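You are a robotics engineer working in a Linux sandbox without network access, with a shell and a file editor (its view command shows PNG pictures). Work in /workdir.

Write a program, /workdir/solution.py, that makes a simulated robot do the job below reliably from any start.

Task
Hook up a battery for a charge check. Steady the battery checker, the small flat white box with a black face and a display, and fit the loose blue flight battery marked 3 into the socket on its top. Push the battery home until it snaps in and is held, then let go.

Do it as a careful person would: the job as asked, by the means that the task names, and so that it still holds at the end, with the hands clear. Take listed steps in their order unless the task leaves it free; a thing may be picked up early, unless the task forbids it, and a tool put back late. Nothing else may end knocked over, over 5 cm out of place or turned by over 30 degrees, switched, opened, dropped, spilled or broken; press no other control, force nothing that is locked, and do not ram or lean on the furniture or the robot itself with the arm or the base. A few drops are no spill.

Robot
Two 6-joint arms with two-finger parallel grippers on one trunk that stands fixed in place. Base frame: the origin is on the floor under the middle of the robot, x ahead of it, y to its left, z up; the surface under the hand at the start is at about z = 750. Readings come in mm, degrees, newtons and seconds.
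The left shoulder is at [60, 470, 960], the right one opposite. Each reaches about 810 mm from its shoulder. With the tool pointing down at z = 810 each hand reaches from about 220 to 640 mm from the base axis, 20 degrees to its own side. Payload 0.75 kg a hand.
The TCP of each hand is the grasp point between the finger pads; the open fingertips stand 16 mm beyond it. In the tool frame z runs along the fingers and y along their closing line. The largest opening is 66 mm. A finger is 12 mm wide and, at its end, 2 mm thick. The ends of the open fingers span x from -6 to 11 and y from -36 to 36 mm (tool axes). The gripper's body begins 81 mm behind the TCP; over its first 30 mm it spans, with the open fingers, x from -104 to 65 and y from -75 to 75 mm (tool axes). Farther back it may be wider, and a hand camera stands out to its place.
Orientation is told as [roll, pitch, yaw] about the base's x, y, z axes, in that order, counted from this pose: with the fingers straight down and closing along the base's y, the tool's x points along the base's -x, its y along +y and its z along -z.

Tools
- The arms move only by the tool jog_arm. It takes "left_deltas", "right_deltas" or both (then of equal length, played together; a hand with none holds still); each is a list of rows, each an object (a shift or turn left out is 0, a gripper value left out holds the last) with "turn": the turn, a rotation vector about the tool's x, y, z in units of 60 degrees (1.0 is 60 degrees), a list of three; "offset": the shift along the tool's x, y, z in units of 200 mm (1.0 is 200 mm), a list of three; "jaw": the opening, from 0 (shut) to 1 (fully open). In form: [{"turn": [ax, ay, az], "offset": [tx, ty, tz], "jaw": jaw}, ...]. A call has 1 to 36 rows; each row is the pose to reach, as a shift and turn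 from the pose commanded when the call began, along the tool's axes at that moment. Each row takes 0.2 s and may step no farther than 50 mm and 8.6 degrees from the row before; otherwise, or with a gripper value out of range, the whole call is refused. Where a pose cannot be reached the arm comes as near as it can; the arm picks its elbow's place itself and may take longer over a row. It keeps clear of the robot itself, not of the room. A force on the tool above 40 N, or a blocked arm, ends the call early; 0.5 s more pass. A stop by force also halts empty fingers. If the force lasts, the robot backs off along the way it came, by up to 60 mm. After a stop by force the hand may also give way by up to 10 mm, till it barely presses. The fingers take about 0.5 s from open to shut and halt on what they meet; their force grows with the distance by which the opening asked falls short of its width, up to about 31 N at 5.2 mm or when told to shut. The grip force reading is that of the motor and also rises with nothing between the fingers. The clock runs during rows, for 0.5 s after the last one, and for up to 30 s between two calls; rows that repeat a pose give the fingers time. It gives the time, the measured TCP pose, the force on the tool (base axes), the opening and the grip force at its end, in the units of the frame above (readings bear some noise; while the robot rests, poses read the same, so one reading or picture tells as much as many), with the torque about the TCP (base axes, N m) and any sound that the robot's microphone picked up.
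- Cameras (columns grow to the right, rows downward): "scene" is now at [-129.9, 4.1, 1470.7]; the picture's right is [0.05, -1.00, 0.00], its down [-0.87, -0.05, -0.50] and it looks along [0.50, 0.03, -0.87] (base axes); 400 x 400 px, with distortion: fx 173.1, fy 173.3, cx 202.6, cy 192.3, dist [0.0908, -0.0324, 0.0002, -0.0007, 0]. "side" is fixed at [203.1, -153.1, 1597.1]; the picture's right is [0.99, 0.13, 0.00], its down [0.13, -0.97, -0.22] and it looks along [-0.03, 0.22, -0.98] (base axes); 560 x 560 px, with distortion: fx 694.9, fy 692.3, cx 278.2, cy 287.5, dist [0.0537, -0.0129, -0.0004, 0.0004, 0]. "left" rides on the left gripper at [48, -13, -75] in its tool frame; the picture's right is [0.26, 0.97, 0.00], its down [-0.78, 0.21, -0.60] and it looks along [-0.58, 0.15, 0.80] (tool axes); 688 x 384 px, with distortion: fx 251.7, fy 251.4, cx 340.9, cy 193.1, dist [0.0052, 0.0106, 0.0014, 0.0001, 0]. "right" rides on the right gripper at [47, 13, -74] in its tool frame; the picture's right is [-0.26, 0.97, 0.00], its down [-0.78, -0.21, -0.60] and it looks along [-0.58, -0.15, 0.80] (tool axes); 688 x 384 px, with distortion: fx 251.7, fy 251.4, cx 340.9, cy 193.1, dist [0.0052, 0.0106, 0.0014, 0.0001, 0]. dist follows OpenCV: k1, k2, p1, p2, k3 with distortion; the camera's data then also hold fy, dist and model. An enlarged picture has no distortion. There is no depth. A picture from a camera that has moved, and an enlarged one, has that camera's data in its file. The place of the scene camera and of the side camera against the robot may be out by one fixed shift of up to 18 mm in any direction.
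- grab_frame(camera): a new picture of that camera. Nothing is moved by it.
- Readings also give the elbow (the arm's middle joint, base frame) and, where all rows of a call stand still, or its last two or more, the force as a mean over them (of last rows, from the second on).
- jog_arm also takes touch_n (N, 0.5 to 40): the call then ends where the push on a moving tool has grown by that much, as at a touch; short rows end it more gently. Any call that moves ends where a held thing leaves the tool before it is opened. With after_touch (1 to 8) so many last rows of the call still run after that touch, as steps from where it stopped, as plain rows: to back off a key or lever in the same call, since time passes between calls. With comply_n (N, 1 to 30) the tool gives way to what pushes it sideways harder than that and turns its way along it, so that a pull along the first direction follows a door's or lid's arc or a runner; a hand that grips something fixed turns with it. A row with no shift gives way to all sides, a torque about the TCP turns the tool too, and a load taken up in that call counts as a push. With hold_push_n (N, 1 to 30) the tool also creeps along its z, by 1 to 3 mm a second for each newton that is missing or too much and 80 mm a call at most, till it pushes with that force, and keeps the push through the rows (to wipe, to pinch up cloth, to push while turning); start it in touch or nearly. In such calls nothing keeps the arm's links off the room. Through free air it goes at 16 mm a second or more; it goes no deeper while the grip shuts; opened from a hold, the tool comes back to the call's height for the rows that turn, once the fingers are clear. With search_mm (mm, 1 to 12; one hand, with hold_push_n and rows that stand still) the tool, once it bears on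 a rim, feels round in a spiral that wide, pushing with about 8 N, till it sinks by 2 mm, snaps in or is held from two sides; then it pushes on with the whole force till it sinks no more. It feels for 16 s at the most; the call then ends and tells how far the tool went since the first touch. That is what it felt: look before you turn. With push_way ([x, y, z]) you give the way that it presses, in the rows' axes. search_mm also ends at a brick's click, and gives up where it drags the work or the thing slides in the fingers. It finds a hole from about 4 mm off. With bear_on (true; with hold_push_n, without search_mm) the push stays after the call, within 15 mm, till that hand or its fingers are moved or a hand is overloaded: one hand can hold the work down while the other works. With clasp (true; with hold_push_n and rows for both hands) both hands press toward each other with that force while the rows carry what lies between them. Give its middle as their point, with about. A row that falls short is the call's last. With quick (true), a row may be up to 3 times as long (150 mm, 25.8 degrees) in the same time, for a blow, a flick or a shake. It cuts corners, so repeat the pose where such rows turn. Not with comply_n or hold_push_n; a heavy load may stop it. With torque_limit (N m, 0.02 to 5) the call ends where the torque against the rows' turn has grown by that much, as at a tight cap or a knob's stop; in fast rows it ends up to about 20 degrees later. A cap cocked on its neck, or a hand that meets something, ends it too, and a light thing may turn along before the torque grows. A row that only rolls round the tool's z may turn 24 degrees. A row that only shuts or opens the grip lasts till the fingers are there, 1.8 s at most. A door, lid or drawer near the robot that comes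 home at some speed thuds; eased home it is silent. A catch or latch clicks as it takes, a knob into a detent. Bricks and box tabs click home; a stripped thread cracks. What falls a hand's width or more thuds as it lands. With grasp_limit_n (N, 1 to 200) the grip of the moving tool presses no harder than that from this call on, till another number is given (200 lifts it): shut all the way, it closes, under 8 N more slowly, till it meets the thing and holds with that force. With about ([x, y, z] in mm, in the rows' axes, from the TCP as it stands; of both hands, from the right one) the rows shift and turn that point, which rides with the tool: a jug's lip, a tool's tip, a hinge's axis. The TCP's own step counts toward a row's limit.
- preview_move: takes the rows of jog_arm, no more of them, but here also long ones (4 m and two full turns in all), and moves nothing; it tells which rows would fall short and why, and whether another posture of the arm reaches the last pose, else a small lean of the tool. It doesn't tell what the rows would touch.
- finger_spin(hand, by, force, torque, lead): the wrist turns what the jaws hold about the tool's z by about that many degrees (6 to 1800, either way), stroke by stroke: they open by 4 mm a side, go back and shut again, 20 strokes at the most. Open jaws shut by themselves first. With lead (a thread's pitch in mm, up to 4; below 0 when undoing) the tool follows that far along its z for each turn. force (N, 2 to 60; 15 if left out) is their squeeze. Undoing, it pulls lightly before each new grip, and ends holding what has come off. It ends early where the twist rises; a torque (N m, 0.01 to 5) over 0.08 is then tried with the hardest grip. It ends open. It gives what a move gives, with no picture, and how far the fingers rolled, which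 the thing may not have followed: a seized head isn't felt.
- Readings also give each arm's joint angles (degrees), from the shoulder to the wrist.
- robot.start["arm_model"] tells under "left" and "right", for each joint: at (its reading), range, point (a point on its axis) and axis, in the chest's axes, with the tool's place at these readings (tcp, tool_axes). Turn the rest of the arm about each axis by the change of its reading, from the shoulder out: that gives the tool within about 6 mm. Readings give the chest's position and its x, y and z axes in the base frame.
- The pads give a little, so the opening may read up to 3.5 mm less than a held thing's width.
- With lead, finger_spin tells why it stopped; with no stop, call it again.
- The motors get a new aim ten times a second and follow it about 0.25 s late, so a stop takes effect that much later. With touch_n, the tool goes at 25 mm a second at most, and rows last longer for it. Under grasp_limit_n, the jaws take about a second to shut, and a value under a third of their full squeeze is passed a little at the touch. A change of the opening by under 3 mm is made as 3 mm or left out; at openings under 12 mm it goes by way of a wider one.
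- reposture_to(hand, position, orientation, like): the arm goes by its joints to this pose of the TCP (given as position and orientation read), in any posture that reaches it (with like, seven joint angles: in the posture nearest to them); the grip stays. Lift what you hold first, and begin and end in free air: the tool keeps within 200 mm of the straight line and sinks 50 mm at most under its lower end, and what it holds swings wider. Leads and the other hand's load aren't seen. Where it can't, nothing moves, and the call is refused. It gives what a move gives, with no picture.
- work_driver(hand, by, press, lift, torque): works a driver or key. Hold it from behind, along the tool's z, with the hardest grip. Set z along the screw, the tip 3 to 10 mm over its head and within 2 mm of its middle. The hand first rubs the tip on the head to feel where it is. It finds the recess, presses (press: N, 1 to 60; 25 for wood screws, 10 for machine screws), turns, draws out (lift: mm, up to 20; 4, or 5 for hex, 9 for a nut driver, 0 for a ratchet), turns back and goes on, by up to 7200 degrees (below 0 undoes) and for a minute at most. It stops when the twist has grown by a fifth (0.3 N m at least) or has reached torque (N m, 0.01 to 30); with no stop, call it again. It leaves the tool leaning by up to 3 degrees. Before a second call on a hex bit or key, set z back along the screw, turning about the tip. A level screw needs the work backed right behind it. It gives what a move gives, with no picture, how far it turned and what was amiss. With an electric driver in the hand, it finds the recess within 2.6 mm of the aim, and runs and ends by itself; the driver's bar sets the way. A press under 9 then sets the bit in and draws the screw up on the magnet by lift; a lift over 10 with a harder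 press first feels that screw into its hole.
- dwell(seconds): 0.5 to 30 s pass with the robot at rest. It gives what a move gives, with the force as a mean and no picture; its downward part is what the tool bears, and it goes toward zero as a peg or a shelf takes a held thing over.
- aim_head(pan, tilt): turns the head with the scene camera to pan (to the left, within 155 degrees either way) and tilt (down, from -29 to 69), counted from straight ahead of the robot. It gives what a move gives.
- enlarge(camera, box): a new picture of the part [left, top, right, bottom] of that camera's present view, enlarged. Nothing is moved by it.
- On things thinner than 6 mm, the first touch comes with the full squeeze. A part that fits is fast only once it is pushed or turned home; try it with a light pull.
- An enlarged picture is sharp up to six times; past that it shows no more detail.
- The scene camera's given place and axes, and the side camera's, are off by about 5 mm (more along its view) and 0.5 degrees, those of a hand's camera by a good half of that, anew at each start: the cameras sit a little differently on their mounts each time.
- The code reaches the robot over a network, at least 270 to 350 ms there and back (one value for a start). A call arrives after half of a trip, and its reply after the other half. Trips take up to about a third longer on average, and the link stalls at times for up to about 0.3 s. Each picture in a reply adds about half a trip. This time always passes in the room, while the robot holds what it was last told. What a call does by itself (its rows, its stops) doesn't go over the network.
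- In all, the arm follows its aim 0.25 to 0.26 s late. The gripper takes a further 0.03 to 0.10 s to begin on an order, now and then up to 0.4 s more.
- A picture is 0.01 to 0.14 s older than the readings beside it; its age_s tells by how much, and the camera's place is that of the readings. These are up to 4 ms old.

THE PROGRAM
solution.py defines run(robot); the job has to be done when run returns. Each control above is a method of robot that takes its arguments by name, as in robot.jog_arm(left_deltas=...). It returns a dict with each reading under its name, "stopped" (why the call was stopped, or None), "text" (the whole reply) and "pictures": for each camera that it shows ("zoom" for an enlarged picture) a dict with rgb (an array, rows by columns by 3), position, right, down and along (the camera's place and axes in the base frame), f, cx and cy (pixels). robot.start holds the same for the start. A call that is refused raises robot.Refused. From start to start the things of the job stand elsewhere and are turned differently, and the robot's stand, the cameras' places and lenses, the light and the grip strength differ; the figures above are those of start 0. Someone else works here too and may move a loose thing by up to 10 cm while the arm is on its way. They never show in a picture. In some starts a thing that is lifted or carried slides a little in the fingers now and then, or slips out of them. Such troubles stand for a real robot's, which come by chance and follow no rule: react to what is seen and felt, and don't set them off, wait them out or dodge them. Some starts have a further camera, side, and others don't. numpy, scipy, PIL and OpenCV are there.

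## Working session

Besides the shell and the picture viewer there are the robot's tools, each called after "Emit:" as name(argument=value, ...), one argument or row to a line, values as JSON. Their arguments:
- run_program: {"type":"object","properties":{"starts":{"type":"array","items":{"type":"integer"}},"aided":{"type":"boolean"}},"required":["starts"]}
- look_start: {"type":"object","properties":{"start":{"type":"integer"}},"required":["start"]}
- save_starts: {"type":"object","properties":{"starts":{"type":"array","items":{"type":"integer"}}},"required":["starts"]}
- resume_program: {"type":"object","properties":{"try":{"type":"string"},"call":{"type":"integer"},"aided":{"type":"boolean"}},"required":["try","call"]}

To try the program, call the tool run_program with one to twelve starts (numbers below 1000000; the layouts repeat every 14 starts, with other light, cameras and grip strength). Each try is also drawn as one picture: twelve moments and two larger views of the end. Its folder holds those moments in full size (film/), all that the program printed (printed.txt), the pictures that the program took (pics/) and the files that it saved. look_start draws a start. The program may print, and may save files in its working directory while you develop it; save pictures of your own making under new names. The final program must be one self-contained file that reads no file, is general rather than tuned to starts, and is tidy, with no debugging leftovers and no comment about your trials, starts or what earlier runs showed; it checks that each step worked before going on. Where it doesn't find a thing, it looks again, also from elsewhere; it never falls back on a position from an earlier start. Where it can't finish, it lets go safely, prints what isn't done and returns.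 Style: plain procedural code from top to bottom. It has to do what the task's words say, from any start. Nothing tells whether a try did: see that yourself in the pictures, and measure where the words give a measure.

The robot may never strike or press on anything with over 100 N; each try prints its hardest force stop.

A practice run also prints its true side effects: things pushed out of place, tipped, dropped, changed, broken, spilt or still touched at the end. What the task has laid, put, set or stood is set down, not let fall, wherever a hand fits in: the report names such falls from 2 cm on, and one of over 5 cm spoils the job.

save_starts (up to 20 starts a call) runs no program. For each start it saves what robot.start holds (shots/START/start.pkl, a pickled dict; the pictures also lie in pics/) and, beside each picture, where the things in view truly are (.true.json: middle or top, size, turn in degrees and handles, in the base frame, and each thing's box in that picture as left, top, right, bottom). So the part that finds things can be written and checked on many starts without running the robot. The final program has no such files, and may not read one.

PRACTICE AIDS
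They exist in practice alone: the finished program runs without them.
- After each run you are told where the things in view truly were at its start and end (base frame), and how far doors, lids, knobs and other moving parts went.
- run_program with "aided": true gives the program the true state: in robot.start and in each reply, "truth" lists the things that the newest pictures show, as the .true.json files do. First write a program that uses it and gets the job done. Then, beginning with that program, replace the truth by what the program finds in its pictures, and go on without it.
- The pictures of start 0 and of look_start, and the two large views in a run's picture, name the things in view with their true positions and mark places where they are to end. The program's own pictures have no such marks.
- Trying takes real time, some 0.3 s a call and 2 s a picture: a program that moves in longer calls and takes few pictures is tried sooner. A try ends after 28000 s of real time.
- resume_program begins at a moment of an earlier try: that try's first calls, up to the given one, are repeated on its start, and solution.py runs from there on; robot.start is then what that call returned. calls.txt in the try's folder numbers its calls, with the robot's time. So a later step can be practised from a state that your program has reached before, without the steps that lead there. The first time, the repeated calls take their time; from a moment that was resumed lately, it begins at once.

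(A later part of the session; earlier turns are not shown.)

View /workdir/dev/a.png

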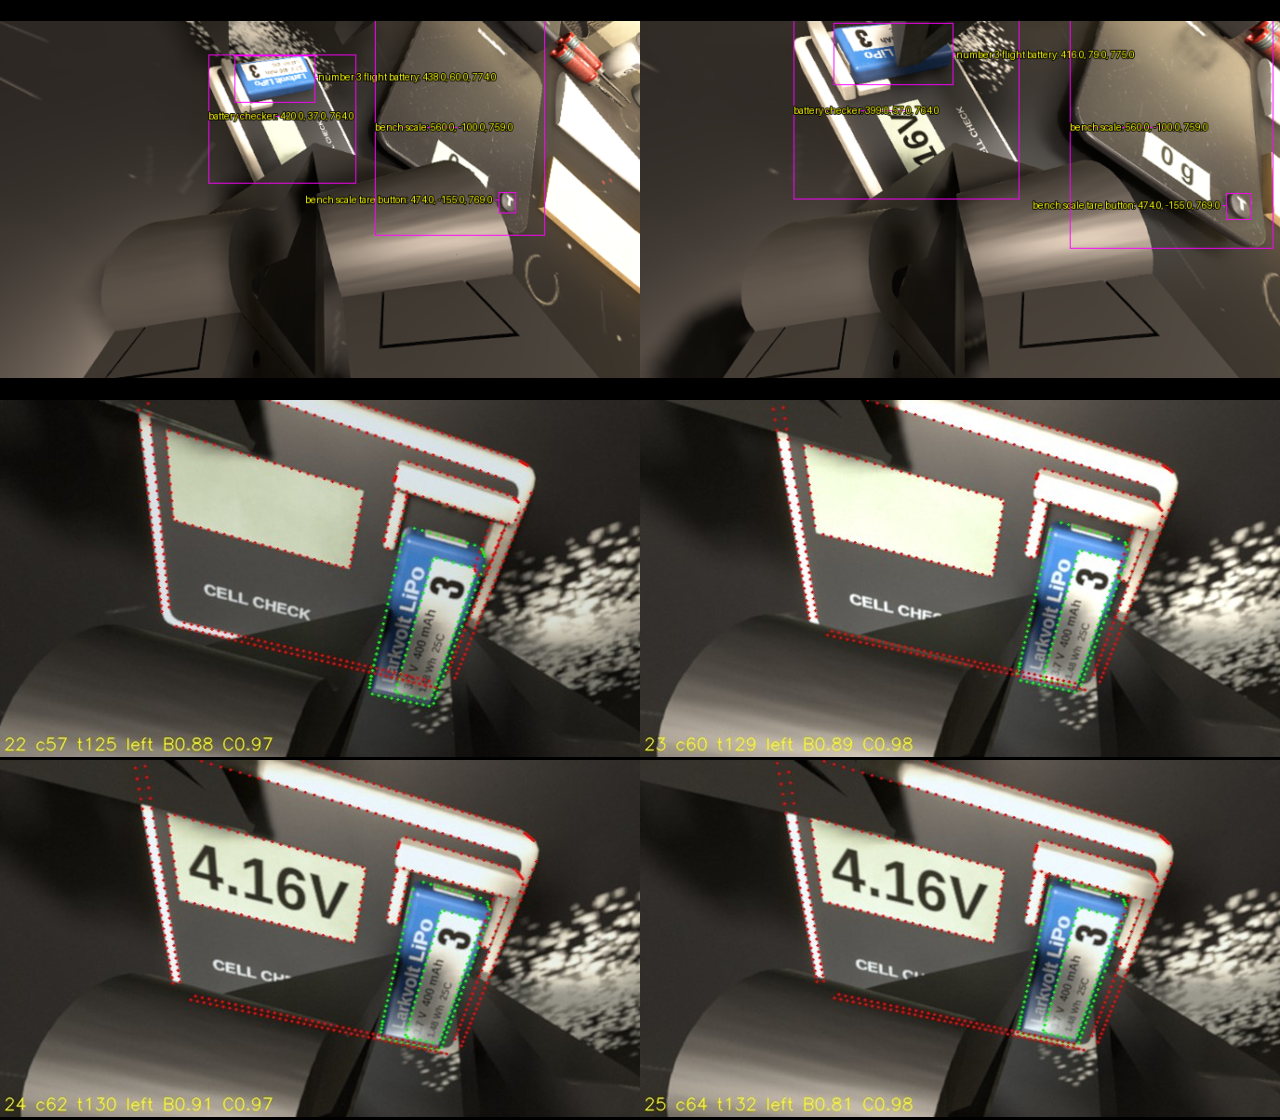

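```bash
cd /workdir; ls; ls dev dev/n runs; wc -l dev/n/*; cat dev/n/0_head.py dev/n/1_see.py
```

```text
dev
pics
runs
shots
solution.py
start0
dev:
a.png
a1.py
an1.py
an2.py
an3.py
cal.py
dbg.py
e1.py
e2.py
e3.py
e4.py
kin.py
lib0.py
log.py
m1.py
m_scene0.png
m_scene1.png
m_side0.png
m_side1.png
mont.py
n
p1.py
show.py
t1.py
t2.py
t3.py
t4.py
t5.py
t6.py
t7.py
t8.py
v1.py
vis0.py

dev/n:
0_head.py
1_see.py
2_arm.py
3_move.py
4_steps.py
hooks.py
x1.py
x2.py

runs:
002_start0
003_start5
004_start5
005_start6
006_start3
007_start5
008_start5
009_start0
010_start9
011_start9
   96 dev/n/0_head.py
  182 dev/n/1_see.py
  144 dev/n/2_arm.py
  178 dev/n/3_move.py
   68 dev/n/4_steps.py
   73 dev/n/hooks.py
   29 dev/n/x1.py
   27 dev/n/x2.py
  797 total
"""Steadies the battery checker with one hand and fits flight battery 3 into its socket with the other.

Poses are 4 x 4 matrices in millimetres. In the checker's frame the socket lies toward +x and the battery
slides home along +y; in the battery's frame the connector points along +y. The arms are soft and read
their own pose only roughly, so every fine move is steered by the camera of the hand that makes it.
"""
import cv2
import numpy as np
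from scipy.spatial.transform import Rotation

HANDS = ("left", "right")
UP = np.array([0.0, 0.0, 1.0])
DOWN = np.diag([-1.0, 1.0, -1.0])
TIP = 16.0
WIDEST = 66.0

TABLE_Z = 750.0
DECK_EDGE, DECK_TOP = 180.0, 835.0
FACE_Z = 20.0
SOCKET_X = 28.0
WALL_BACK = 28.0
HALF_LENGTH = 22.5

# Prints are flat rectangles (low, high, height, corner, brighter side, layer);
# blocks are rounded boxes (low, high, radius, layer). Layer 0 is brightness and layer 1 is blueness.
CHECKER = {
    "top": FACE_Z, "radius": 66.0, "grid": 0.6, "box": ((-47.5, -35, 0), (47.5, 35, 29)),
    "prints": [((-43.4, -30.9), (43.4, 30.9), FACE_Z, 4.0, -1, 0),
               ((-40.0, -1.0), (6.1, 19.0), FACE_Z + 0.3, 0.8, 1, 0)],
    "blocks": [((-47.5, -35.0, 0.0), (47.5, 35.0, FACE_Z), 4.5, 0),
               ((13.7, 8.0, FACE_Z - 1), (16.7, 22.0, FACE_Z + 4), 1.3, 0),
               ((39.3, 8.0, FACE_Z - 1), (42.3, 22.0, FACE_Z + 4), 1.3, 0),
               ((13.0, 23.0, FACE_Z - 1), (43.0, WALL_BACK, FACE_Z + 9), 1.3, 0)],
}
BATTERY = {
    "top": 9.0, "radius": 27.0, "grid": 1.2, "box": ((-10, -23, 0), (10, 23, 9)),
    "prints": [((-2.35, -19.6), (8.15, 19.6), 9.1, 0.8, 1, 0)],
    "blocks": [((-9.7, -HALF_LENGTH, 0.0), (9.7, HALF_LENGTH, 9.0), 1.2, 1)],
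}


class Setback(Exception):
    """A step did not work out, so the hands have to draw back and begin again."""


# Poses

def frame(rotation=None, position=(0, 0, 0)):
    pose = np.eye(4)
    pose[:3, 3] = position
    if rotation is not None:
        pose[:3, :3] = rotation
    return pose


def turned(x=0.0, y=0.0, z=0.0):
    return Rotation.from_euler("xyz", [x, y, z], degrees=True).as_matrix()


def inverse(pose):
    return np.linalg.inv(pose)


def carried(pose, points):
    return np.asarray(points, float) @ pose[:3, :3].T + pose[:3, 3]


def raised(pose, height):
    return frame(None, UP * height) @ pose


def rotvec(rotation):
    return Rotation.from_matrix(rotation).as_rotvec(degrees=True)


def heading(pose):
    return np.degrees(np.arctan2(pose[1, 0], pose[0, 0]))


def gap(a, b):
    return np.linalg.norm(a[:3, 3] - b[:3, 3]), np.linalg.norm(rotvec(a[:3, :3].T @ b[:3, :3]))


def between(a, b, part):
    turn = Rotation.from_rotvec(rotvec(a[:3, :3].T @ b[:3, :3]) * part, degrees=True).as_matrix()
    return frame(a[:3, :3] @ turn, a[:3, 3] + part * (b[:3, 3] - a[:3, 3]))


def corners(pose, low, high):
    return carried(pose, [(x, y, z) for x in (low[0], high[0]) for y in (low[1], high[1]) for z in (low[2], high[2])])


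def in_socket(y=0.0, z=0.0):
    return frame(None, (SOCKET_X, y, FACE_Z + z))


# Finding the checker and the battery in a picture

def camera_pose(pic):
    axes = Rotation.from_matrix(np.column_stack([pic["right"], pic["down"], pic["along"]]))
    return frame(axes.as_matrix(), pic["position"])


def project(pic, points):
    local = (np.asarray(points, float) - pic["position"]) @ np.column_stack([pic["right"], pic["down"], pic["along"]])
    depth = np.maximum(local[..., 2], 1.0)
    return np.stack([pic["cx"] + pic["f"] * local[..., 0] / depth,
                     pic["cy"] + pic.get("fy", pic["f"]) * local[..., 1] / depth], -1)


def layers(pic):
    rgb = pic["rgb"].astype(np.float32)
    return [rgb[..., 0], 1.5 * np.maximum(0.85 * rgb[..., 2] - rgb[..., 0], 0)]


def sample(image, uv):
    uv = uv.astype(np.float32)
    return cv2.remap(image, uv[..., 0], uv[..., 1], cv2.INTER_LINEAR, borderMode=cv2.BORDER_REPLICATE)


def behind(eye, points, low, high):
    """Which points a box hides from the eye."""
    way = points - eye
    way = np.where(np.abs(way) < 1e-9, 1e-9, way)
    a, b = (np.asarray(low) - eye) / way, (np.asarray(high) - eye) / way
    enter, leave = np.minimum(a, b).max(1), np.maximum(a, b).min(1)
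    return (enter < leave) & (enter < 0.995) & (leave > 0)


def outline(model, eye):
    """Points on the edges that a model shows to the eye, with their directions, brighter sides and layers."""
    unit, lines = np.eye(3), []
    for low, high, z, corner, bright, layer in model["prints"]:
        for along, across in ((0, 1), (1, 0)):
            for side, level in ((1, low[across]), (-1, high[across])):
                start = (low[along] + corner) * unit[along] + level * unit[across] + z * UP
                lines.append((start, along, high[along] - low[along] - 2 * corner, unit[across] * side * bright, layer, None))
    for index, (low, high, radius, layer) in enumerate(model["blocks"]):
        core = np.array([np.add(low, radius), np.subtract(high, radius)])
        for along, b, c in ((0, 1, 2), (1, 2, 0), (2, 0, 1)):
            for i, j in ((0, 0), (0, 1), (1, 0), (1, 1)):
                start, out = core[0].copy(), (2 * i - 1) * unit[b] + (2 * j - 1) * unit[c]
                start[b], start[c] = core[i, b], core[j, c]
                view = eye - start
                if (out[b] * view[b] > 0) != (out[c] * view[c] > 0):
                    normal = view[b] * unit[c] - view[c] * unit[b]
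                    normal *= np.sign(normal @ out) / np.linalg.norm(normal)
                    lines.append((start + radius * normal, along, core[1, along] - core[0, along], -normal, layer, index))
    edges, owners = [], []
    for start, along, length, bright, layer, owner in lines:
        for step in np.linspace(0, length, int(length) + 2):
            edges.append([*(start + step * unit[along]), *unit[along], *bright, layer])
            owners.append(-1 if owner is None else owner)
    edges, owners, shown = np.array(edges), np.array(owners), True
    for index, (low, high, _, _) in enumerate(model["blocks"]):
        shown &= (owners == index) | ~behind(eye, edges[:, :3], low, high)
    edges = edges[shown]
    return edges[:, :3], edges[:, 3:6], edges[:, 6:9], edges[:, 9].astype(int)


def guesses(pic, model, centre, span, headings, count):
    """The best flat placements of a model within span of centre, by matching edge directions in a view from above."""
    grid, radius = model["grid"], model["radius"]
    ticks = np.arange(-span - radius, span + radius, 1 / grid)
    xs, ys = np.meshgrid(centre[0] + ticks, centre[1] + ticks)
    uv = project(pic, np.stack([xs, ys, np.full_like(xs, centre[2] + model["top"])], -1))
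    inside = ((uv > 0) & (uv < np.array(pic["rgb"].shape[1::-1]) - 1)).all(-1)
    pixels = pic["f"] / np.linalg.norm(centre - pic["position"]) / grid
    fields = []
    for image in layers(pic):
        flat = cv2.GaussianBlur(sample(cv2.GaussianBlur(image, (0, 0), 0.4 * pixels + 0.1), uv), (0, 0), 1.1)
        gy, gx = np.gradient(flat)
        fields += [g * inside / (np.hypot(gx, gy) + 6.0) for g in (gx, gy)]
    fields = np.dstack(fields).astype(np.float32)
    size, found = int(2 * radius * grid) + 1, []
    for yaw in headings:
        rotation = turned(z=yaw)
        eye = (pic["position"] - centre) @ rotation
        points, _, bright, layer = outline(model, eye)
        points = eye + (points - eye) * ((model["top"] - eye[2]) / (points[:, 2] - eye[2]))[:, None]
        u, v = np.round(((points @ rotation.T)[:, :2] + radius) * grid).astype(int).clip(0, size - 1).T
        stencil = np.zeros((size, size, 4), np.float32)
        for axis in (0, 1):
            np.add.at(stencil, (v, u, 2 * layer + axis), (bright @ rotation.T)[:, axis] / len(points))
        score = cv2.matchTemplate(fields, stencil, cv2.TM_CCORR)
        for _ in range(2):
            _, best, _, (u, v) = cv2.minMaxLoc(score)
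            found.append((best, yaw, xs[v, u] + radius, ys[v, u] + radius))
            cv2.circle(score, (u, v), int(0.3 * radius * grid), 0, -1)
    poses = []
    for _, yaw, x, y in sorted(found, reverse=True):
        pose = frame(turned(z=yaw), (x, y, centre[2]))
        if len(poses) < count and all(np.any(np.greater(gap(pose, other), (6, 20))) for other in poses):
            poses.append(pose)
    return poses


def edge_offsets(pic, images, model, pose, reach, cover):
    """The model's edge points in view, their normals in the picture and how far the real edges lie along these."""
    eye = carried(inverse(pose), pic["position"])
    points, along, bright, layer = outline(model, eye)
    world = carried(pose, points)
    uv = project(pic, world)
    tangent = project(pic, carried(pose, points + 0.1 * along)) - uv
    tangent /= np.linalg.norm(tangent, axis=1, keepdims=True) + 1e-9
    normal = tangent[:, ::-1] * [1, -1]
    normal *= np.sign(((project(pic, carried(pose, points + 0.1 * bright)) - uv) * normal).sum(1))[:, None]
    seen = ((uv > 3) & (uv < np.array(images[0].shape[::-1]) - 4)).all(1)
    for place, low, high in cover:
        seen &= ~behind(carried(inverse(place), pic["position"]), carried(inverse(place), world), low, high)
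    if seen.sum() < 30:
        return None
    points, uv, tangent, normal, layer = points[seen], uv[seen], tangent[seen], normal[seen], layer[seen]
    scale = pic["f"] / np.linalg.norm(points - eye, axis=1).mean()
    steps = np.linspace(-1, 1, 49) * max(reach * scale, 2.5)
    slope = np.zeros((len(uv), len(steps)), np.float32)
    for index, image in enumerate(images):
        for shift in (-1.5, 0, 1.5):
            line = (uv + shift * tangent)[:, None] + steps[:, None] * normal[:, None]
            rise = sample(image, line + normal[:, None]) - sample(image, line - normal[:, None])
            slope += rise * (layer == index)[:, None] / 3
    inner = slope[:, 1:-1]
    peaks = (inner >= slope[:, :-2]) & (inner > slope[:, 2:]) & (inner > 6)
    merit = peaks * np.sqrt(np.abs(inner)) * (1 - 0.5 * np.abs(steps[1:-1]) / steps[-1])
    best, rows = merit.argmax(1) + 1, np.arange(len(uv))
    before, at, after = (slope[rows, best + k] for k in (-1, 0, 1))
    fine = np.clip((before - after) / np.minimum(2 * (before - 2 * at + after), -1e-6), -0.5, 0.5)
    return points, uv, normal, steps[best] + fine * (steps[1] - steps[0]), peaks.any(1), scale, seen.mean()


def refine(pic, model, guess, play, cover=(), reaches=(5, 3.5, 2.5, 1.5, 1, 0.7, 0.7)):
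    """Fits a model's edges to a picture, within play (mm, degrees) of the guess; gives the pose and the share that fits."""
    images = [cv2.GaussianBlur(image, (0, 0), 0.8) for image in layers(pic)]
    shift, prior = np.zeros(6), 1 / np.square(play)

    def pose_at(change):
        return guess @ frame(Rotation.from_rotvec(change[3:], degrees=True).as_matrix(), change[:3])

    def errors_at(change):
        return ((project(pic, carried(pose_at(change), points)) - uv) * normal).sum(1) - offset

    for reach in reaches:
        measured = edge_offsets(pic, images, model, pose_at(shift), reach, cover)
        if measured is None:
            return guess, 0.0
        points, uv, normal, offset, found, scale, in_view = measured
        errors = errors_at(shift)
        jacobian = np.column_stack([(errors_at(shift + 0.01 * unit) - errors) / 0.01 for unit in np.eye(6)])
        step, width = np.zeros(6), max(0.25 * reach * scale, 0.5)
        for _ in range(6):
            weight = found / (1 + ((errors + jacobian @ step) / width) ** 2) ** 2 / (4 * width) ** 2
            step = -np.linalg.solve(jacobian.T @ (weight[:, None] * jacobian) + np.diag(prior),
                                    jacobian.T @ (weight * errors) + prior * shift)
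        shift += step
    fitting = found & (np.abs(errors_at(shift)) < max(0.35 * scale, 0.8))
    return pose_at(shift), fitting.mean() * min(1.0, in_view / 0.4)


def locate(pic, model, expect, span, cover=()):
    """The best fit of a model within span of where it is expected."""
    play = (8, 8, 8, 3, 3, 8)
    best = refine(pic, model, expect, play, cover)
    for height in (0, -12, 12):
        if best[1] > 0.8:
            break
        for guess in guesses(pic, model, expect[:3, 3] + height * UP, span, heading(expect) + np.arange(-15, 16, 5), 3):
            best = max(best, refine(pic, model, guess, play, cover), key=lambda fit: fit[1])
    return best


def label_side(pic, battery):
    """Positive where the battery's pose puts the blue band and the white label on their proper sides."""
    along = np.linspace(-17, 17, 18)
    blue = layers(pic)[1]
    band, label = (sample(blue, project(pic, carried(battery, [(x, y, 9) for y in along]))[None]).mean() for x in (-4.5, 4.5))
    return (band - label) / (band + label + 10)
```

```bash
cd /workdir; cat dev/n/2_arm.py dev/n/3_move.py
```

```text
# The arms' shape and reach

JOINT_LOW = np.array([-150.0, 9.0, 16.0, -175.0, 10.0, -175.0])
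JOINT_HIGH = np.array([150.0, 150.0, 160.0, 175.0, 126.0, 175.0])
JOINT_SPARE = np.array([5.0, 2.5, 13.0, 9.0, 9.0, 9.0])


def arm_from(start, hand):
    model = start["arm_model"][hand]
    chest = frame(np.array(start["chest axes"]).T, start["chest position"])
    chain = carried(chest, [model["point"][1], model["point"][3], model["point"][5], model["tcp"]])
    return {"shoulder": chain[0], "links": np.linalg.norm(np.diff(chain, axis=0), axis=1)}


def joints_for(arm, poses):
    """Waist, shoulder, elbow, forearm roll, wrist bend and tool roll for each of these tool poses."""
    poses = np.reshape(poses, (-1, 4, 4))
    upper, fore, hand = arm["links"]
    x, y, z = (poses[:, :3, 3] - hand * poses[:, :3, 2] - arm["shoulder"]).T
    span = np.clip(np.sqrt(x * x + y * y + z * z), 50, upper + fore - 0.01)
    waist = np.arctan2(y, x)
    rise = np.arctan2(z, np.hypot(x, y)) + np.arccos((span ** 2 + upper ** 2 - fore ** 2) / (2 * span * upper))
    elbow = np.arccos((span ** 2 - upper ** 2 - fore ** 2) / (2 * upper * fore))
    forearm = Rotation.from_euler("ZY", np.c_[waist, elbow - rise])
    wrist = (forearm.inv() * Rotation.from_matrix(poses[:, :3, :3] @ turned(y=-90))).as_euler("XYX")
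    return np.degrees(np.c_[waist, rise, elbow, wrist])


def poses_for(arm, joints):
    """The tool poses, and the forearm's directions, at these joint angles."""
    joints = np.reshape(joints, (-1, 6))
    waist, rise, elbow = joints[:, :3].T
    upper = Rotation.from_euler("ZY", np.c_[waist, -rise], degrees=True)
    forearm = Rotation.from_euler("ZY", np.c_[waist, elbow - rise], degrees=True)
    hand = forearm * Rotation.from_euler("XYX", joints[:, 3:], degrees=True)
    poses = np.tile(np.eye(4), (len(joints), 1, 1))
    poses[:, :3, :3] = hand.as_matrix() @ turned(y=90)
    poses[:, :3, 3] = arm["shoulder"] + sum(link.apply([length, 0, 0])
                                            for link, length in zip((upper, forearm, hand), arm["links"]))
    return poses, forearm.apply([1, 0, 0])


def in_reach(arm, poses, spare=1.0):
    joints = joints_for(arm, poses)
    return ((joints > JOINT_LOW + spare * JOINT_SPARE) & (joints < JOINT_HIGH - spare * JOINT_SPARE)).all(1)


def balls_of(arm, poses, opening):
    """Centres and radii of balls that cover hand and forearm at each pose; the first 16 are the fingers."""
    balls = [(x, side * (opening / 2 + y), z, radius) for side in (-1, 1) for x, y, z, radius in
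             ((0, 1, 11, 6), (0, 3, 0, 9), (-6, 7, -16, 11), (6, 7, -16, 11),
              (-11, 12, -36, 15), (11, 12, -36, 15), (-7, 11, -62, 16), (7, 11, -62, 16))]
    balls += [(x, y, -95, 20) for x in (-11, 11) for y in (-60, -36, -12, 12, 36, 60)]
    balls += [(54, -12, -82, 15), (54, 12, -82, 15), (-45, 0, -120, 16), (-84, 0, -122, 31),
              (0, 0, -130, 30), (0, 0, -165, 32)]
    balls, poses = np.array(balls, float), np.reshape(poses, (-1, 4, 4))
    centres = balls[:, :3] @ poses[:, :3, :3].transpose(0, 2, 1) + poses[:, None, :3, 3]
    wrist = poses[:, :3, 3] - arm["links"][2] * poses[:, :3, 2]
    forearm = poses_for(arm, joints_for(arm, poses))[1]
    centres = np.concatenate([centres] + [(wrist - back * forearm)[:, None] for back in range(0, 201, 50)], 1)
    return centres, np.r_[balls[:, 3], 38, 42, 44, 44, 44]


def room_around(balls):
    """Clearance of each posture from the robot's deck and, but for the fingers, from the bench and its clutter."""
    centres, radii = balls
    x, z = centres[..., 0], centres[..., 2]
    deck = np.hypot(np.maximum(x - DECK_EDGE, 0), np.maximum(z - DECK_TOP, 0)) - radii
    bench = z - radii - TABLE_Z - np.interp(x + radii, (420, 480), (0, 30))
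    return np.minimum(deck.min(1), bench[:, 16:].min(1))


def room_between(these, those):
    """Clearance of each of these postures from all of those."""
    room = np.full(len(these[0]), np.inf)
    for centres in those[0]:
        distance = np.linalg.norm(these[0][:, :, None] - centres, axis=-1) - these[1][:, None] - those[1]
        room = np.minimum(room, distance.min((1, 2)))
    return room


# Planning

LEANS = (0, -12, 12, -24, 24)
LAY_Y = -4.5


def grip_pose(lean):
    """The tool on the battery: fingers across it, tips just above its underside, camera toward its connector."""
    axes = turned(x=lean) @ turned(z=-90) @ DOWN
    return frame(axes, (0, -3.0, 2.0 + 3 * abs(np.sin(np.radians(lean)))) - TIP * axes[:, 2])


def pinch_pose(turn, lean):
    """The tool on the checker with one fingertip behind the battery's tail and one behind the socket's wall."""
    axes = turned(y=lean) @ turned(z=turn) @ DOWN
    return frame(axes, (SOCKET_X, 0.0, FACE_Z + 3.0 + 3 * abs(np.sin(np.radians(lean)))) - TIP * axes[:, 2])


def steady_poses():
    """Ways to press the shut fingertips on the checker's face with the hand's camera well above it."""
    way, lean, roll = np.mgrid[0:360:15, 30:55:8, 0:360:20].reshape(3, -1)
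    axes = Rotation.from_euler("ZYZ", np.c_[way, lean, roll], degrees=True).as_matrix() @ DOWN
    axes = axes[(axes @ (48, 0, -75 - TIP))[:, 2] > 52]
    poses = []
    for spot in ((-35, -21), (-35, 0), (-35, 22), (-12, -22), (-12, 23)):
        poses.append(np.tile(np.eye(4), (len(axes), 1, 1)))
        poses[-1][:, :3, :3] = axes
        poses[-1][:, :3, 3] = (*spot, FACE_Z + 3) - TIP * axes[:, :, 2]
    return np.concatenate(poses)


def fitting_plans(rig, checker):
    """For each hand and lean of its grip, the pinch and the other hand's steadying pose that leave most room."""
    plans = []
    for fit, hold in (HANDS, HANDS[::-1]):
        steady = steady_poses()
        steady = steady[in_reach(rig[hold], checker @ steady) & in_reach(rig[hold], raised(checker, 60) @ steady, 0.3)]
        steady = steady[room_around(balls_of(rig[hold], checker @ steady, 0)) > 12]
        if not len(steady):
            continue
        holding = balls_of(rig[hold], checker @ steady, 0)

        def room_for(pose, opening):
            poses = np.array([checker @ pose, raised(checker, 35) @ pose])
            if not in_reach(rig[fit], poses).all():
                return np.full(len(steady), -np.inf)
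            fitting = balls_of(rig[fit], poses, opening)
            return np.minimum(room_between(holding, fitting), room_around(fitting).min() + 5)

        pinches = [(turn, lean) for turn in (0, 180) for lean in (0, 12, 24, -12, -24)]
        pinch_room = np.array([np.minimum(room_for(pinch_pose(turn, lean), WIDEST), 35) - abs(lean) / 6 - turn / 60
                               for turn, lean in pinches])
        spare = np.minimum(room_around(holding), 35) / 3 + steady[:, 2, 0] * 3
        for lean in LEANS:
            lay_room = np.minimum(room_for(in_socket(LAY_Y) @ grip_pose(lean), 34), 35) - abs(lean) / 4
            room = np.minimum(lay_room, pinch_room.max(0))
            best = (room + spare).argmax()
            if room[best] > 0:
                plans.append({"fit": fit, "hold": hold, "lean": lean, "room": room[best], "steady": steady[best],
                              "pinch": pinch_pose(*pinches[pinch_room[:, best].argmax()])})
    return plans


# Moving the arms

def tool_pose(reply, hand):
    return frame(turned(*reply[hand + "_orientation"]) @ DOWN, reply[hand + "_position"])


def set_up(robot):
    """For each arm: its shape, its commanded pose, how far each joint's command leads it when moving down
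    and up, its camera, and the offset between the places that it reads and those that the head sees."""
    rig = {"robot": robot, "reply": robot.start, "head": robot.start["pictures"]["scene"]}
    for hand in HANDS:
        tool, lens = tool_pose(robot.start, hand), robot.start["pictures"][hand]
        rig[hand] = dict(arm_from(robot.start, hand), aim=tool, lens=lens, mount=inverse(tool) @ camera_pose(lens),
                         lead=np.array([[-0.2, -0.6, -0.3, -0.15, -0.25, -0.25], [0.2, 1.2, 0.3, 0.15, 0.25, 0.25]]),
                         offset=np.zeros(3))
    return rig


def where(rig, hand):
    return tool_pose(rig["reply"], hand)


def opening(rig, hand):
    return rig["reply"][hand + "_width"]


def other(hand):
    return HANDS[1 - HANDS.index(hand)]


def move(rig, hand, goals, jaw=None, pace=25.0, rest=1, **options):
    """Commands a hand through the goals in straight lines, pace mm a row; jaw is the opening in mm."""
    arm, path = rig[hand], []
    for a, b in zip([arm["aim"]] + goals, goals):
        shift, turn = gap(a, b)
        count = int(max(shift / pace, turn / 7.0)) + 1
        path += [between(a, b, (k + 1) / count) for k in range(count)]
    path += [path[-1]] * rest
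    for first in range(0, len(path), 24):
        steps = [inverse(arm["aim"]) @ pose for pose in path[first:first + 24]]
        rows = [{"offset": (step[:3, 3] / 200).tolist(), "turn": (rotvec(step[:3, :3]) / 60).tolist()} for step in steps]
        if jaw is not None:
            rows = [dict(row, jaw=jaw / WIDEST) for row in rows]
        reply = rig["reply"] = rig["robot"].jog_arm(**{hand + "_deltas": rows}, **options)
        arm["aim"] = arm["aim"] @ steps[-1]
        if reply["stopped"] or "out of reach" in reply["text"]:
            arm["aim"] = where(rig, hand)
            raise Setback(f"the {hand} arm was held up ({reply['stopped'] or 'out of reach'})")
    return reply


def set_jaw(rig, hand, jaw, **options):
    return move(rig, hand, [rig[hand]["aim"]], jaw, rest=3, **options)


def settle(rig, hand, goal, within=1.0, tries=3):
    """Brings the measured pose onto the goal in a straight line, taking up each joint's friction first."""
    arm = rig[hand]
    if not in_reach(arm, goal, 0.0)[0]:
        raise Setback(f"the {hand} arm cannot reach its place")
    for _ in range(tries):
        shift, turn = gap(where(rig, hand), goal)
        if shift < within and turn < 1.5 * within:
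            break
        now, aimed, wanted = joints_for(arm, [where(rig, hand), arm["aim"], goal])
        way = np.sign(wanted - now) * (np.abs(wanted - now) > 0.04)
        side = ((way > 0).astype(int), np.arange(6))
        taut = aimed + 0.8 * way * np.maximum(way * (arm["lead"][side] - (aimed - now)), 0)
        aimed = taut + np.abs(way) * (wanted - now)
        move(rig, hand, list(poses_for(arm, [taut, aimed])[0]), pace=10.0)
        reached = joints_for(arm, where(rig, hand))[0]
        slid = way * (reached - now) > 0.1
        arm["lead"][side] += 0.6 * slid * np.clip(aimed - reached - arm["lead"][side], -1, 1)


def swing(arm, start, goal):
    """Poses from start to goal along an even turn of the joints, with the height changing evenly too."""
    first, last = joints_for(arm, [start, goal])
    parts = np.linspace(0, 1, int(np.abs(last - first).max() / 12) + 4)[1:]
    poses = poses_for(arm, first + np.outer(parts, last - first))[0]
    poses[:, 2, 3] = start[2, 3] + parts * (goal[2, 3] - start[2, 3])
    return list(poses)


def room_along(rig, hand, poses):
    """Clearance of a hand at these poses from the other arm, the deck and the bench."""
    moving, still = (balls_of(rig[name], frame(None, -rig[name]["offset"]) @ np.array(places), opening(rig, name))
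                     for name, places in ((hand, poses), (other(hand), where(rig, other(hand)))))
    return np.where(in_reach(rig[hand], poses, 0.1), np.minimum(room_between(moving, still), room_around(moving) + 10), -99)


def travel(rig, hand, goal, jaw=None, climbs=(0, 70)):
    """Takes a hand to the goal through free air, by a detour where the direct way lacks room."""
    arm, start = rig[hand], rig[hand]["aim"]
    wanted = min(30, room_along(rig, hand, [start, goal]).min() - 3)
    routes = [[goal]]
    top = max(start[2, 3], goal[2, 3])
    stops = [(x, y, top + climb) for climb in climbs for x in (280, 340, 400) for y in range(-300, 301, 50)]
    for stop in sorted(stops, key=lambda at: np.linalg.norm(at - start[:3, 3]) + np.linalg.norm(at - goal[:3, 3])):
        routes.append([frame(start[:3, :3], stop), frame(goal[:3, :3], stop), goal])
    best_room, best_path = -np.inf, None
    for route in routes:
        path = [pose for a, b in zip([start] + route, route) for pose in swing(arm, a, b)]
        room = room_along(rig, hand, path).min()
        if room > best_room:
            best_room, best_path = room, path
        if room >= wanted:
            break
    if best_room < min(wanted, 0):
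        raise Setback(f"the {hand} arm has no free way")
    move(rig, hand, best_path, jaw)


# Looking

def close_up(rig, camera, lens, points, margin):
    """An enlarged picture that frames these points."""
    size = np.array(lens["rgb"].shape[1::-1])
    uv = project(lens, points).clip(0, size)
    low, high = uv.min(0) - margin, uv.max(0) + margin
    extent = size * np.clip(((high - low) / size).max(), 1 / 6, 1)
    corner = ((low + high - extent) / 2).clip(0, size - extent)
    box = np.round(np.r_[corner, corner + extent]).astype(int).tolist()
    return rig["robot"].enlarge(camera=camera, box=box)["pictures"]["zoom"]


def hand_picture(rig, hand, points):
    pose = where(rig, hand) @ rig[hand]["mount"]
    lens = dict(rig[hand]["lens"], position=pose[:3, 3], right=pose[:3, 0], down=pose[:3, 1], along=pose[:3, 2])
    return close_up(rig, hand, lens, points, 12)


def around(model, pose, span):
    return corners(pose, *(np.array(model["box"]) + np.outer([-1, 1], [span, span, 0])))


def fingers(tool, width):
    """Boxes that stand for the fingers where they hide things from a camera."""
    return [(tool, (-wide, y, near), (wide, y + thick, far))
            for wide, thick, near, far in ((8, 6, 4, 17), (14, 14, -15, 4), (22, 26, -45, -15))
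            for y in (width / 2, -width / 2 - thick)]


def hand_look(rig, hand, model, expect, span, cover=()):
    """Where a hand's camera sees the thing, in that hand's own reckoning."""
    cover = fingers(where(rig, hand), opening(rig, hand)) + list(cover)
    for reach in (span, span + 25):
        pic = hand_picture(rig, hand, around(model, expect, reach))
        pose, score = locate(pic, model, expect, reach + 5, cover)
        if score > 0.55:
            return pose
    raise Setback(f"the {hand} camera does not find the {'checker' if model is CHECKER else 'battery'} where it was")


def head_look(rig, model, centre, span):
    """The best fit of a model that the head's camera sees within span of centre."""
    reach = span + model["radius"]
    area = corners(frame(None, centre), (-reach, -reach, 0), (reach, reach, 0))
    area[:, 0] = area[:, 0].clip(DECK_EDGE, None)
    pic = close_up(rig, "scene", rig["head"], area, 3)
    deck = [(np.eye(4), (-400, -700, 0), (DECK_EDGE, 700, DECK_TOP))]
    fits = [refine(pic, model, guess, (8, 8, 2, 0.5, 0.5, 8), deck, (5, 3, 2, 1))
            for guess in guesses(pic, model, np.array(centre, float), span, range(0, 360, 6), 8)]
    if model is BATTERY:
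        fits = [(pose, score * (label_side(pic, pose) > 0)) for pose, score in fits]
    return max(fits, key=lambda fit: fit[1])


def survey(rig, model):
    """Searches the bench in front of the robot, patch by patch, and checks the best find in a closer picture."""
    finds = [head_look(rig, model, (330, y, TABLE_Z), 135) for y in (-135, 135)]
    for pose, _ in sorted(finds, key=lambda fit: -fit[1]):
        pose, score = head_look(rig, model, (*pose[:2, 3], TABLE_Z), 15)
        if score > 0.55:
            return frame(turned(z=heading(pose)), (*pose[:2, 3], TABLE_Z))
    return None
```

```bash
cd /workdir; cat dev/n/4_steps.py dev/n/x1.py dev/n/x2.py dev/n/hooks.py
```

```text
# The steps of the job

def park(rig, hand):
    travel(rig, hand, frame(DOWN, (330, 300 if hand == "left" else -300, 930)))


def shifted(rig, hand, pose):
    """A pose that the head has seen, in a hand's own reckoning."""
    return frame(None, rig[hand]["offset"]) @ pose


def held_battery(rig, hand, held):
    pic = hand_picture(rig, hand, around(BATTERY, where(rig, hand) @ held, 8))
    pose, score = locate(pic, BATTERY, where(rig, hand) @ held, 10, fingers(where(rig, hand), opening(rig, hand)))
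    if score < 0.55 or opening(rig, hand) < 14:
        raise Setback("the battery is not in the fingers")
    return inverse(where(rig, hand)) @ pose


def pick(rig, hand, battery, grip):
    """Takes the battery up; gives its pose in the hand."""
    seen = shifted(rig, hand, battery)
    travel(rig, hand, raised(seen @ grip, 65), jaw=40)
    seen = hand_look(rig, hand, BATTERY, seen, 30)
    set_jaw(rig, hand, 30)
    for height in (22, 9, 0):
        settle(rig, hand, raised(seen @ grip, height))
        seen = hand_look(rig, hand, BATTERY, seen, 5)
    rig[hand]["offset"] = seen[:3, 3] - battery[:3, 3]
    print("grip err", pp(inverse(seen @ grip) @ where(rig, hand)), "offset", rig[hand]["offset"])
    held = inverse(where(rig, hand)) @ seen
    set_jaw(rig, hand, 0)
    settle(rig, hand, raised(where(rig, hand), 40), 3, 2)
    return held_battery(rig, hand, held)


def steady(rig, hand, checker, pose):
    """Presses a hand's shut fingertips on the checker's face and leaves them there."""
    seen = shifted(rig, hand, checker)
    travel(rig, hand, raised(seen @ pose, 55), jaw=0)
    seen = hand_look(rig, hand, CHECKER, seen, 30)
    if gap(seen, checker)[0] > 35:
        raise Setback("the checker has been moved")
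    for height in (22, 4):
        settle(rig, hand, raised(seen @ pose, height), 1.5, 2)
        seen = hand_look(rig, hand, CHECKER, seen, 5)
    rig[hand]["offset"] = seen[:3, 3] - checker[:3, 3]
    aim = rig[hand]["aim"]
    move(rig, hand, [aim], rest=12, hold_push_n=8, bear_on=True, push_way=(-UP @ aim[:3, :3]).tolist())
    seen = hand_look(rig, hand, CHECKER, seen, 5)
    tip = carried(inverse(seen) @ where(rig, hand), (0, 0, TIP))
    print("tip", tip, "planned", carried(pose, (0, 0, TIP)), "offset", rig[hand]["offset"], rig["reply"][hand + "_force"])
    return inverse(seen) @ where(rig, hand)


def look_at_socket(rig, hand, checker, battery, steadying, span, in_hand):
    pic = hand_picture(rig, hand, np.r_[around(CHECKER, checker, span), around(BATTERY, battery, 3)])
    cover = fingers(where(rig, hand), opening(rig, hand))
    if in_hand:
        battery, battery_score = locate(pic, BATTERY, battery, 10, cover)
    seen, score = locate(pic, CHECKER, checker, span + 10, cover + fingers(checker @ steadying, 0) + [(battery, *BATTERY["box"])])
    if not in_hand:
        battery, battery_score = locate(pic, BATTERY, seen @ inverse(checker) @ battery, 10, cover)
    if min(score, battery_score) < 0.5:
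        raise Setback(f"the socket is out of sight {score:.2f} {battery_score:.2f}")
    return seen, battery


def run(robot):
    rig = set_up(robot)
    C, B = survey(rig, CHECKER), survey(rig, BATTERY)
    for attempt in range(3):
        plans = [p for p in fitting_plans(rig, C) if p['fit']=='left' and p['lean']==0]
        plan = max(plans, key=lambda p: p['room']); fit, hold = plan['fit'], plan['hold']; print(plan['room'])
        grip = grip_pose(plan['lean'])
        if attempt == 0:
            park(rig, hold)
            held = pick(rig, fit, B, grip)
            w = where(rig, fit).copy(); w[:2, 3] = (320, 170); travel(rig, fit, w, climbs=(0,))
        try:
            st = steady(rig, hold, C, plan['steady']); break
        except Setback as e:
            print(e); park(rig, hold); C = survey(rig, CHECKER)
    C = shifted(rig, fit, C)
    travel(rig, fit, C @ in_socket(-12, 24) @ inverse(held), climbs=(0,))
    span = 25
    for y, z in ((LAY_Y, 13), (LAY_Y, 6.5), (LAY_Y, 6), (LAY_Y, -0.5)):
        C, B = look_at_socket(rig, fit, C, where(rig, fit) @ held, st, span, True); span = 3
        held = inverse(where(rig, fit)) @ B
        settle(rig, fit, C @ in_socket(y, z) @ inverse(held), 0.6, 2)
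    C, B = look_at_socket(rig, fit, C, where(rig, fit) @ held, st, span, True)
    keep(rig, dict(C=C, B=B, st=st, plan=plan, held=held))
    for k in range(10):
        r = move(rig, fit, [frame(None, C[:3, 1] * 4) @ rig[fit]['aim']])
        C, B = look_at_socket(rig, fit, C, where(rig, fit) @ held, st, span, True)
        print('   F', np.array(r[fit+'_force']) @ C[:3, :3], np.array(r[hold+'_force']) @ C[:3, :3], extra(r))
        if extra(r): break
def resume(robot, run, call, start):
    st = pickle.load(open(f'/workdir/shots/{start}/start.pkl', 'rb'))
    n, arms, more = pickle.load(open(f'/workdir/runs/{run}/state{call}.pkl', 'rb'))
    L = pickle.load(open(f'/workdir/runs/{run}/log.pkl', 'rb'))
    rig = {'robot': robot, 'reply': [r for _, _, r in L[:call + 1] if 'left_position' in r][-1], 'head': st['pictures']['scene']}
    for h in HANDS: rig[h] = dict(arms[h], lens=st['pictures'][h])
    return rig, more
def run(robot):
    rig, m = resume(robot, '010_start9', 60, 9)
    C, B, st, plan, held = (m[k] for k in ('C', 'B', 'st', 'plan', 'held')); fit, hold = plan['fit'], plan['hold']
    set_jaw(rig, fit, 34)
    C, B = look_at_socket(rig, fit, C, B, st, 3, False)
    settle(rig, fit, raised(where(rig, fit), 30), 3, 2)
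    C, B = look_at_socket(rig, fit, C, B, st, 3, False)
    pin = plan['pinch']; print(pp(pin))
    travel(rig, fit, raised(C @ pin, 30), jaw=66)
    for z in (14, 9, 0):
        C, B = look_at_socket(rig, fit, C, B, st, 10, False)
        settle(rig, fit, raised(C @ pin, z), 0.8, 3)
    C, B = look_at_socket(rig, fit, C, B, st, 3, False)
    for n in (3, 5, 7, 9, 12, 15, 19, 24, 200):
        r = move(rig, fit, [rig[fit]['aim']], jaw=0, rest=8, grasp_limit_n=n); print(n, r[fit + '_width'], r[fit + '_grip_force'])
        C, B = look_at_socket(rig, fit, C, B, st, 3, False)
    set_jaw(rig, fit, 64)
    settle(rig, fit, raised(where(rig, fit), 30), 3, 2)
    C, B = look_at_socket(rig, fit, C, B, st, 3, False)
    move(rig, hold, [raised(rig[hold]['aim'], 80)])

# ---- development hooks ----
import pickle, time, os
from PIL import Image
np.set_printoptions(precision=1, suppress=True, linewidth=220)
NOTES = []; LAST = {}
def pp(T): return f"{T[:3,3]} {Rotation.from_matrix(T[:3,:3]).as_euler('xyz',degrees=True)}"
def extra(r):
    return [l for l in r['text'].split('\n') if not any(l.startswith(k) for k in ('time','left_','right_','chest','head')) and 'allow a turn' not in l]
class Log:
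    def __init__(s, robot):
        s.r = robot; s.start = robot.start; s.L = [('start', {}, s.strip(robot.start))]; s.Refused = robot.Refused
    def strip(s, r):
        d = {k: v for k, v in r.items() if k != 'pictures'}
        d['pictures'] = {c: {a: b for a, b in p.items() if a != 'rgb'} for c, p in r.get('pictures', {}).items()}
        return d
    def __getattr__(s, n):
        f = getattr(s.r, n)
        def g(**kw):
            r = f(**kw); s.L.append((n, kw, s.strip(r)))
            if n not in ('enlarge', 'grab_frame') and extra(r) != LAST.get('extra', []): LAST['extra'] = extra(r); extra(r) and print('   !', len(s.L)-1, extra(r))
            return r
        return g
def keep(rig, more):
    pickle.dump((len(rig['robot'].L) - 1, {h: {k: v for k, v in rig[h].items() if k != 'lens'} for h in HANDS}, more), open(f"state{len(rig['robot'].L)-1}.pkl", 'wb'))
def note(rig, text):
    pic, fits = LAST['pic'], LAST['fits']
    im = np.ascontiguousarray(pic['rgb'].copy())
    for kind, (pose, score, *_) in fits.items():
        pts = outline(CHECKER if kind == 'C' else BATTERY, carried(inverse(pose), pic['position']))[0][::2]
        for u, v in project(pic, carried(pose, pts)):
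            if abs(u) < 5000 and abs(v) < 5000: cv2.circle(im, (int(u*16), int(v*16)), 16, (255, 0, 0) if kind == 'C' else (0, 255, 0), -1, cv2.LINE_AA, 4)
    text = f"{len(NOTES)} c{len(rig['robot'].L)-1} t{rig['reply']['time']:.0f} {text} " + ' '.join(f'{k}{v[1]:.2f}' for k, v in fits.items())
    cv2.putText(im, text, (4, im.shape[0]-8), 0, .6, (255, 255, 0), 1, cv2.LINE_AA)
    Image.fromarray(im).save(f'note{len(NOTES):03d}.jpg', quality=88)
    NOTES.append((dict(pic, rgb=cv2.imencode('.png', pic['rgb'])[1]), dict(fits), text, {k: v for k, v in rig['reply'].items() if k != 'pictures'}))
    return text
def wrap(name):
    def deco(g):
        f = globals()[name]; globals()[name] = lambda *a, **k: g(f, *a, **k)
    return deco
@wrap('close_up')
def _(f, rig, *a):
    if LAST.get('fits'): report(rig)
    LAST['pic'] = f(rig, *a); LAST['fits'] = {}; LAST['cam'] = a[0]; LAST['rig'] = rig; LAST['tool'] = where(rig, a[0]) if a[0] in HANDS else None; return LAST['pic']
def report(rig):
    fits, tool = LAST['fits'], LAST['tool']
    if not fits: return
    line = note(rig, LAST['cam'])
    if len(fits) == 2:
        S = inverse(fits['C'][0] @ in_socket())
        line += f" C {fits['C'][0][:3,3]} {heading(fits['C'][0]):.1f} rel {pp(S @ fits['B'][0])} tip {carried(S @ tool, (0,0,TIP))}"
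    else:
        pose = list(fits.values())[0][0]; line += ' ' + pp(pose)
        if tool is not None: line += f" tip {carried(inverse(pose) @ tool, (0,0,TIP))}"
    print(line); LAST['fits'] = {}
@wrap('locate')
def _(f, pic, model, expect, span, cover=()):
    r = f(pic, model, expect, span, cover); LAST['fits']['C' if model is CHECKER else 'B'] = (*r, expect, span, cover); return r
@wrap('head_look')
def _(f, rig, model, *a):
    r = f(rig, model, *a); LAST['fits']['C' if model is CHECKER else 'B'] = (*r, *a); report(rig); return r
for _n in ('hand_look', 'look_at_socket', 'held_battery'):
    @wrap(_n)
    def _(f, rig, *a, **k):
        try: return f(rig, *a, **k)
        finally: report(rig)
@wrap('run')
def _(f, robot):
    robot = Log(robot); t = time.process_time()
    try: f(robot)
    finally:
        pickle.dump(robot.L, open('log.pkl', 'wb')); pickle.dump(NOTES, open('notes.pkl', 'wb')); print('cpu', round(time.process_time() - t))
```

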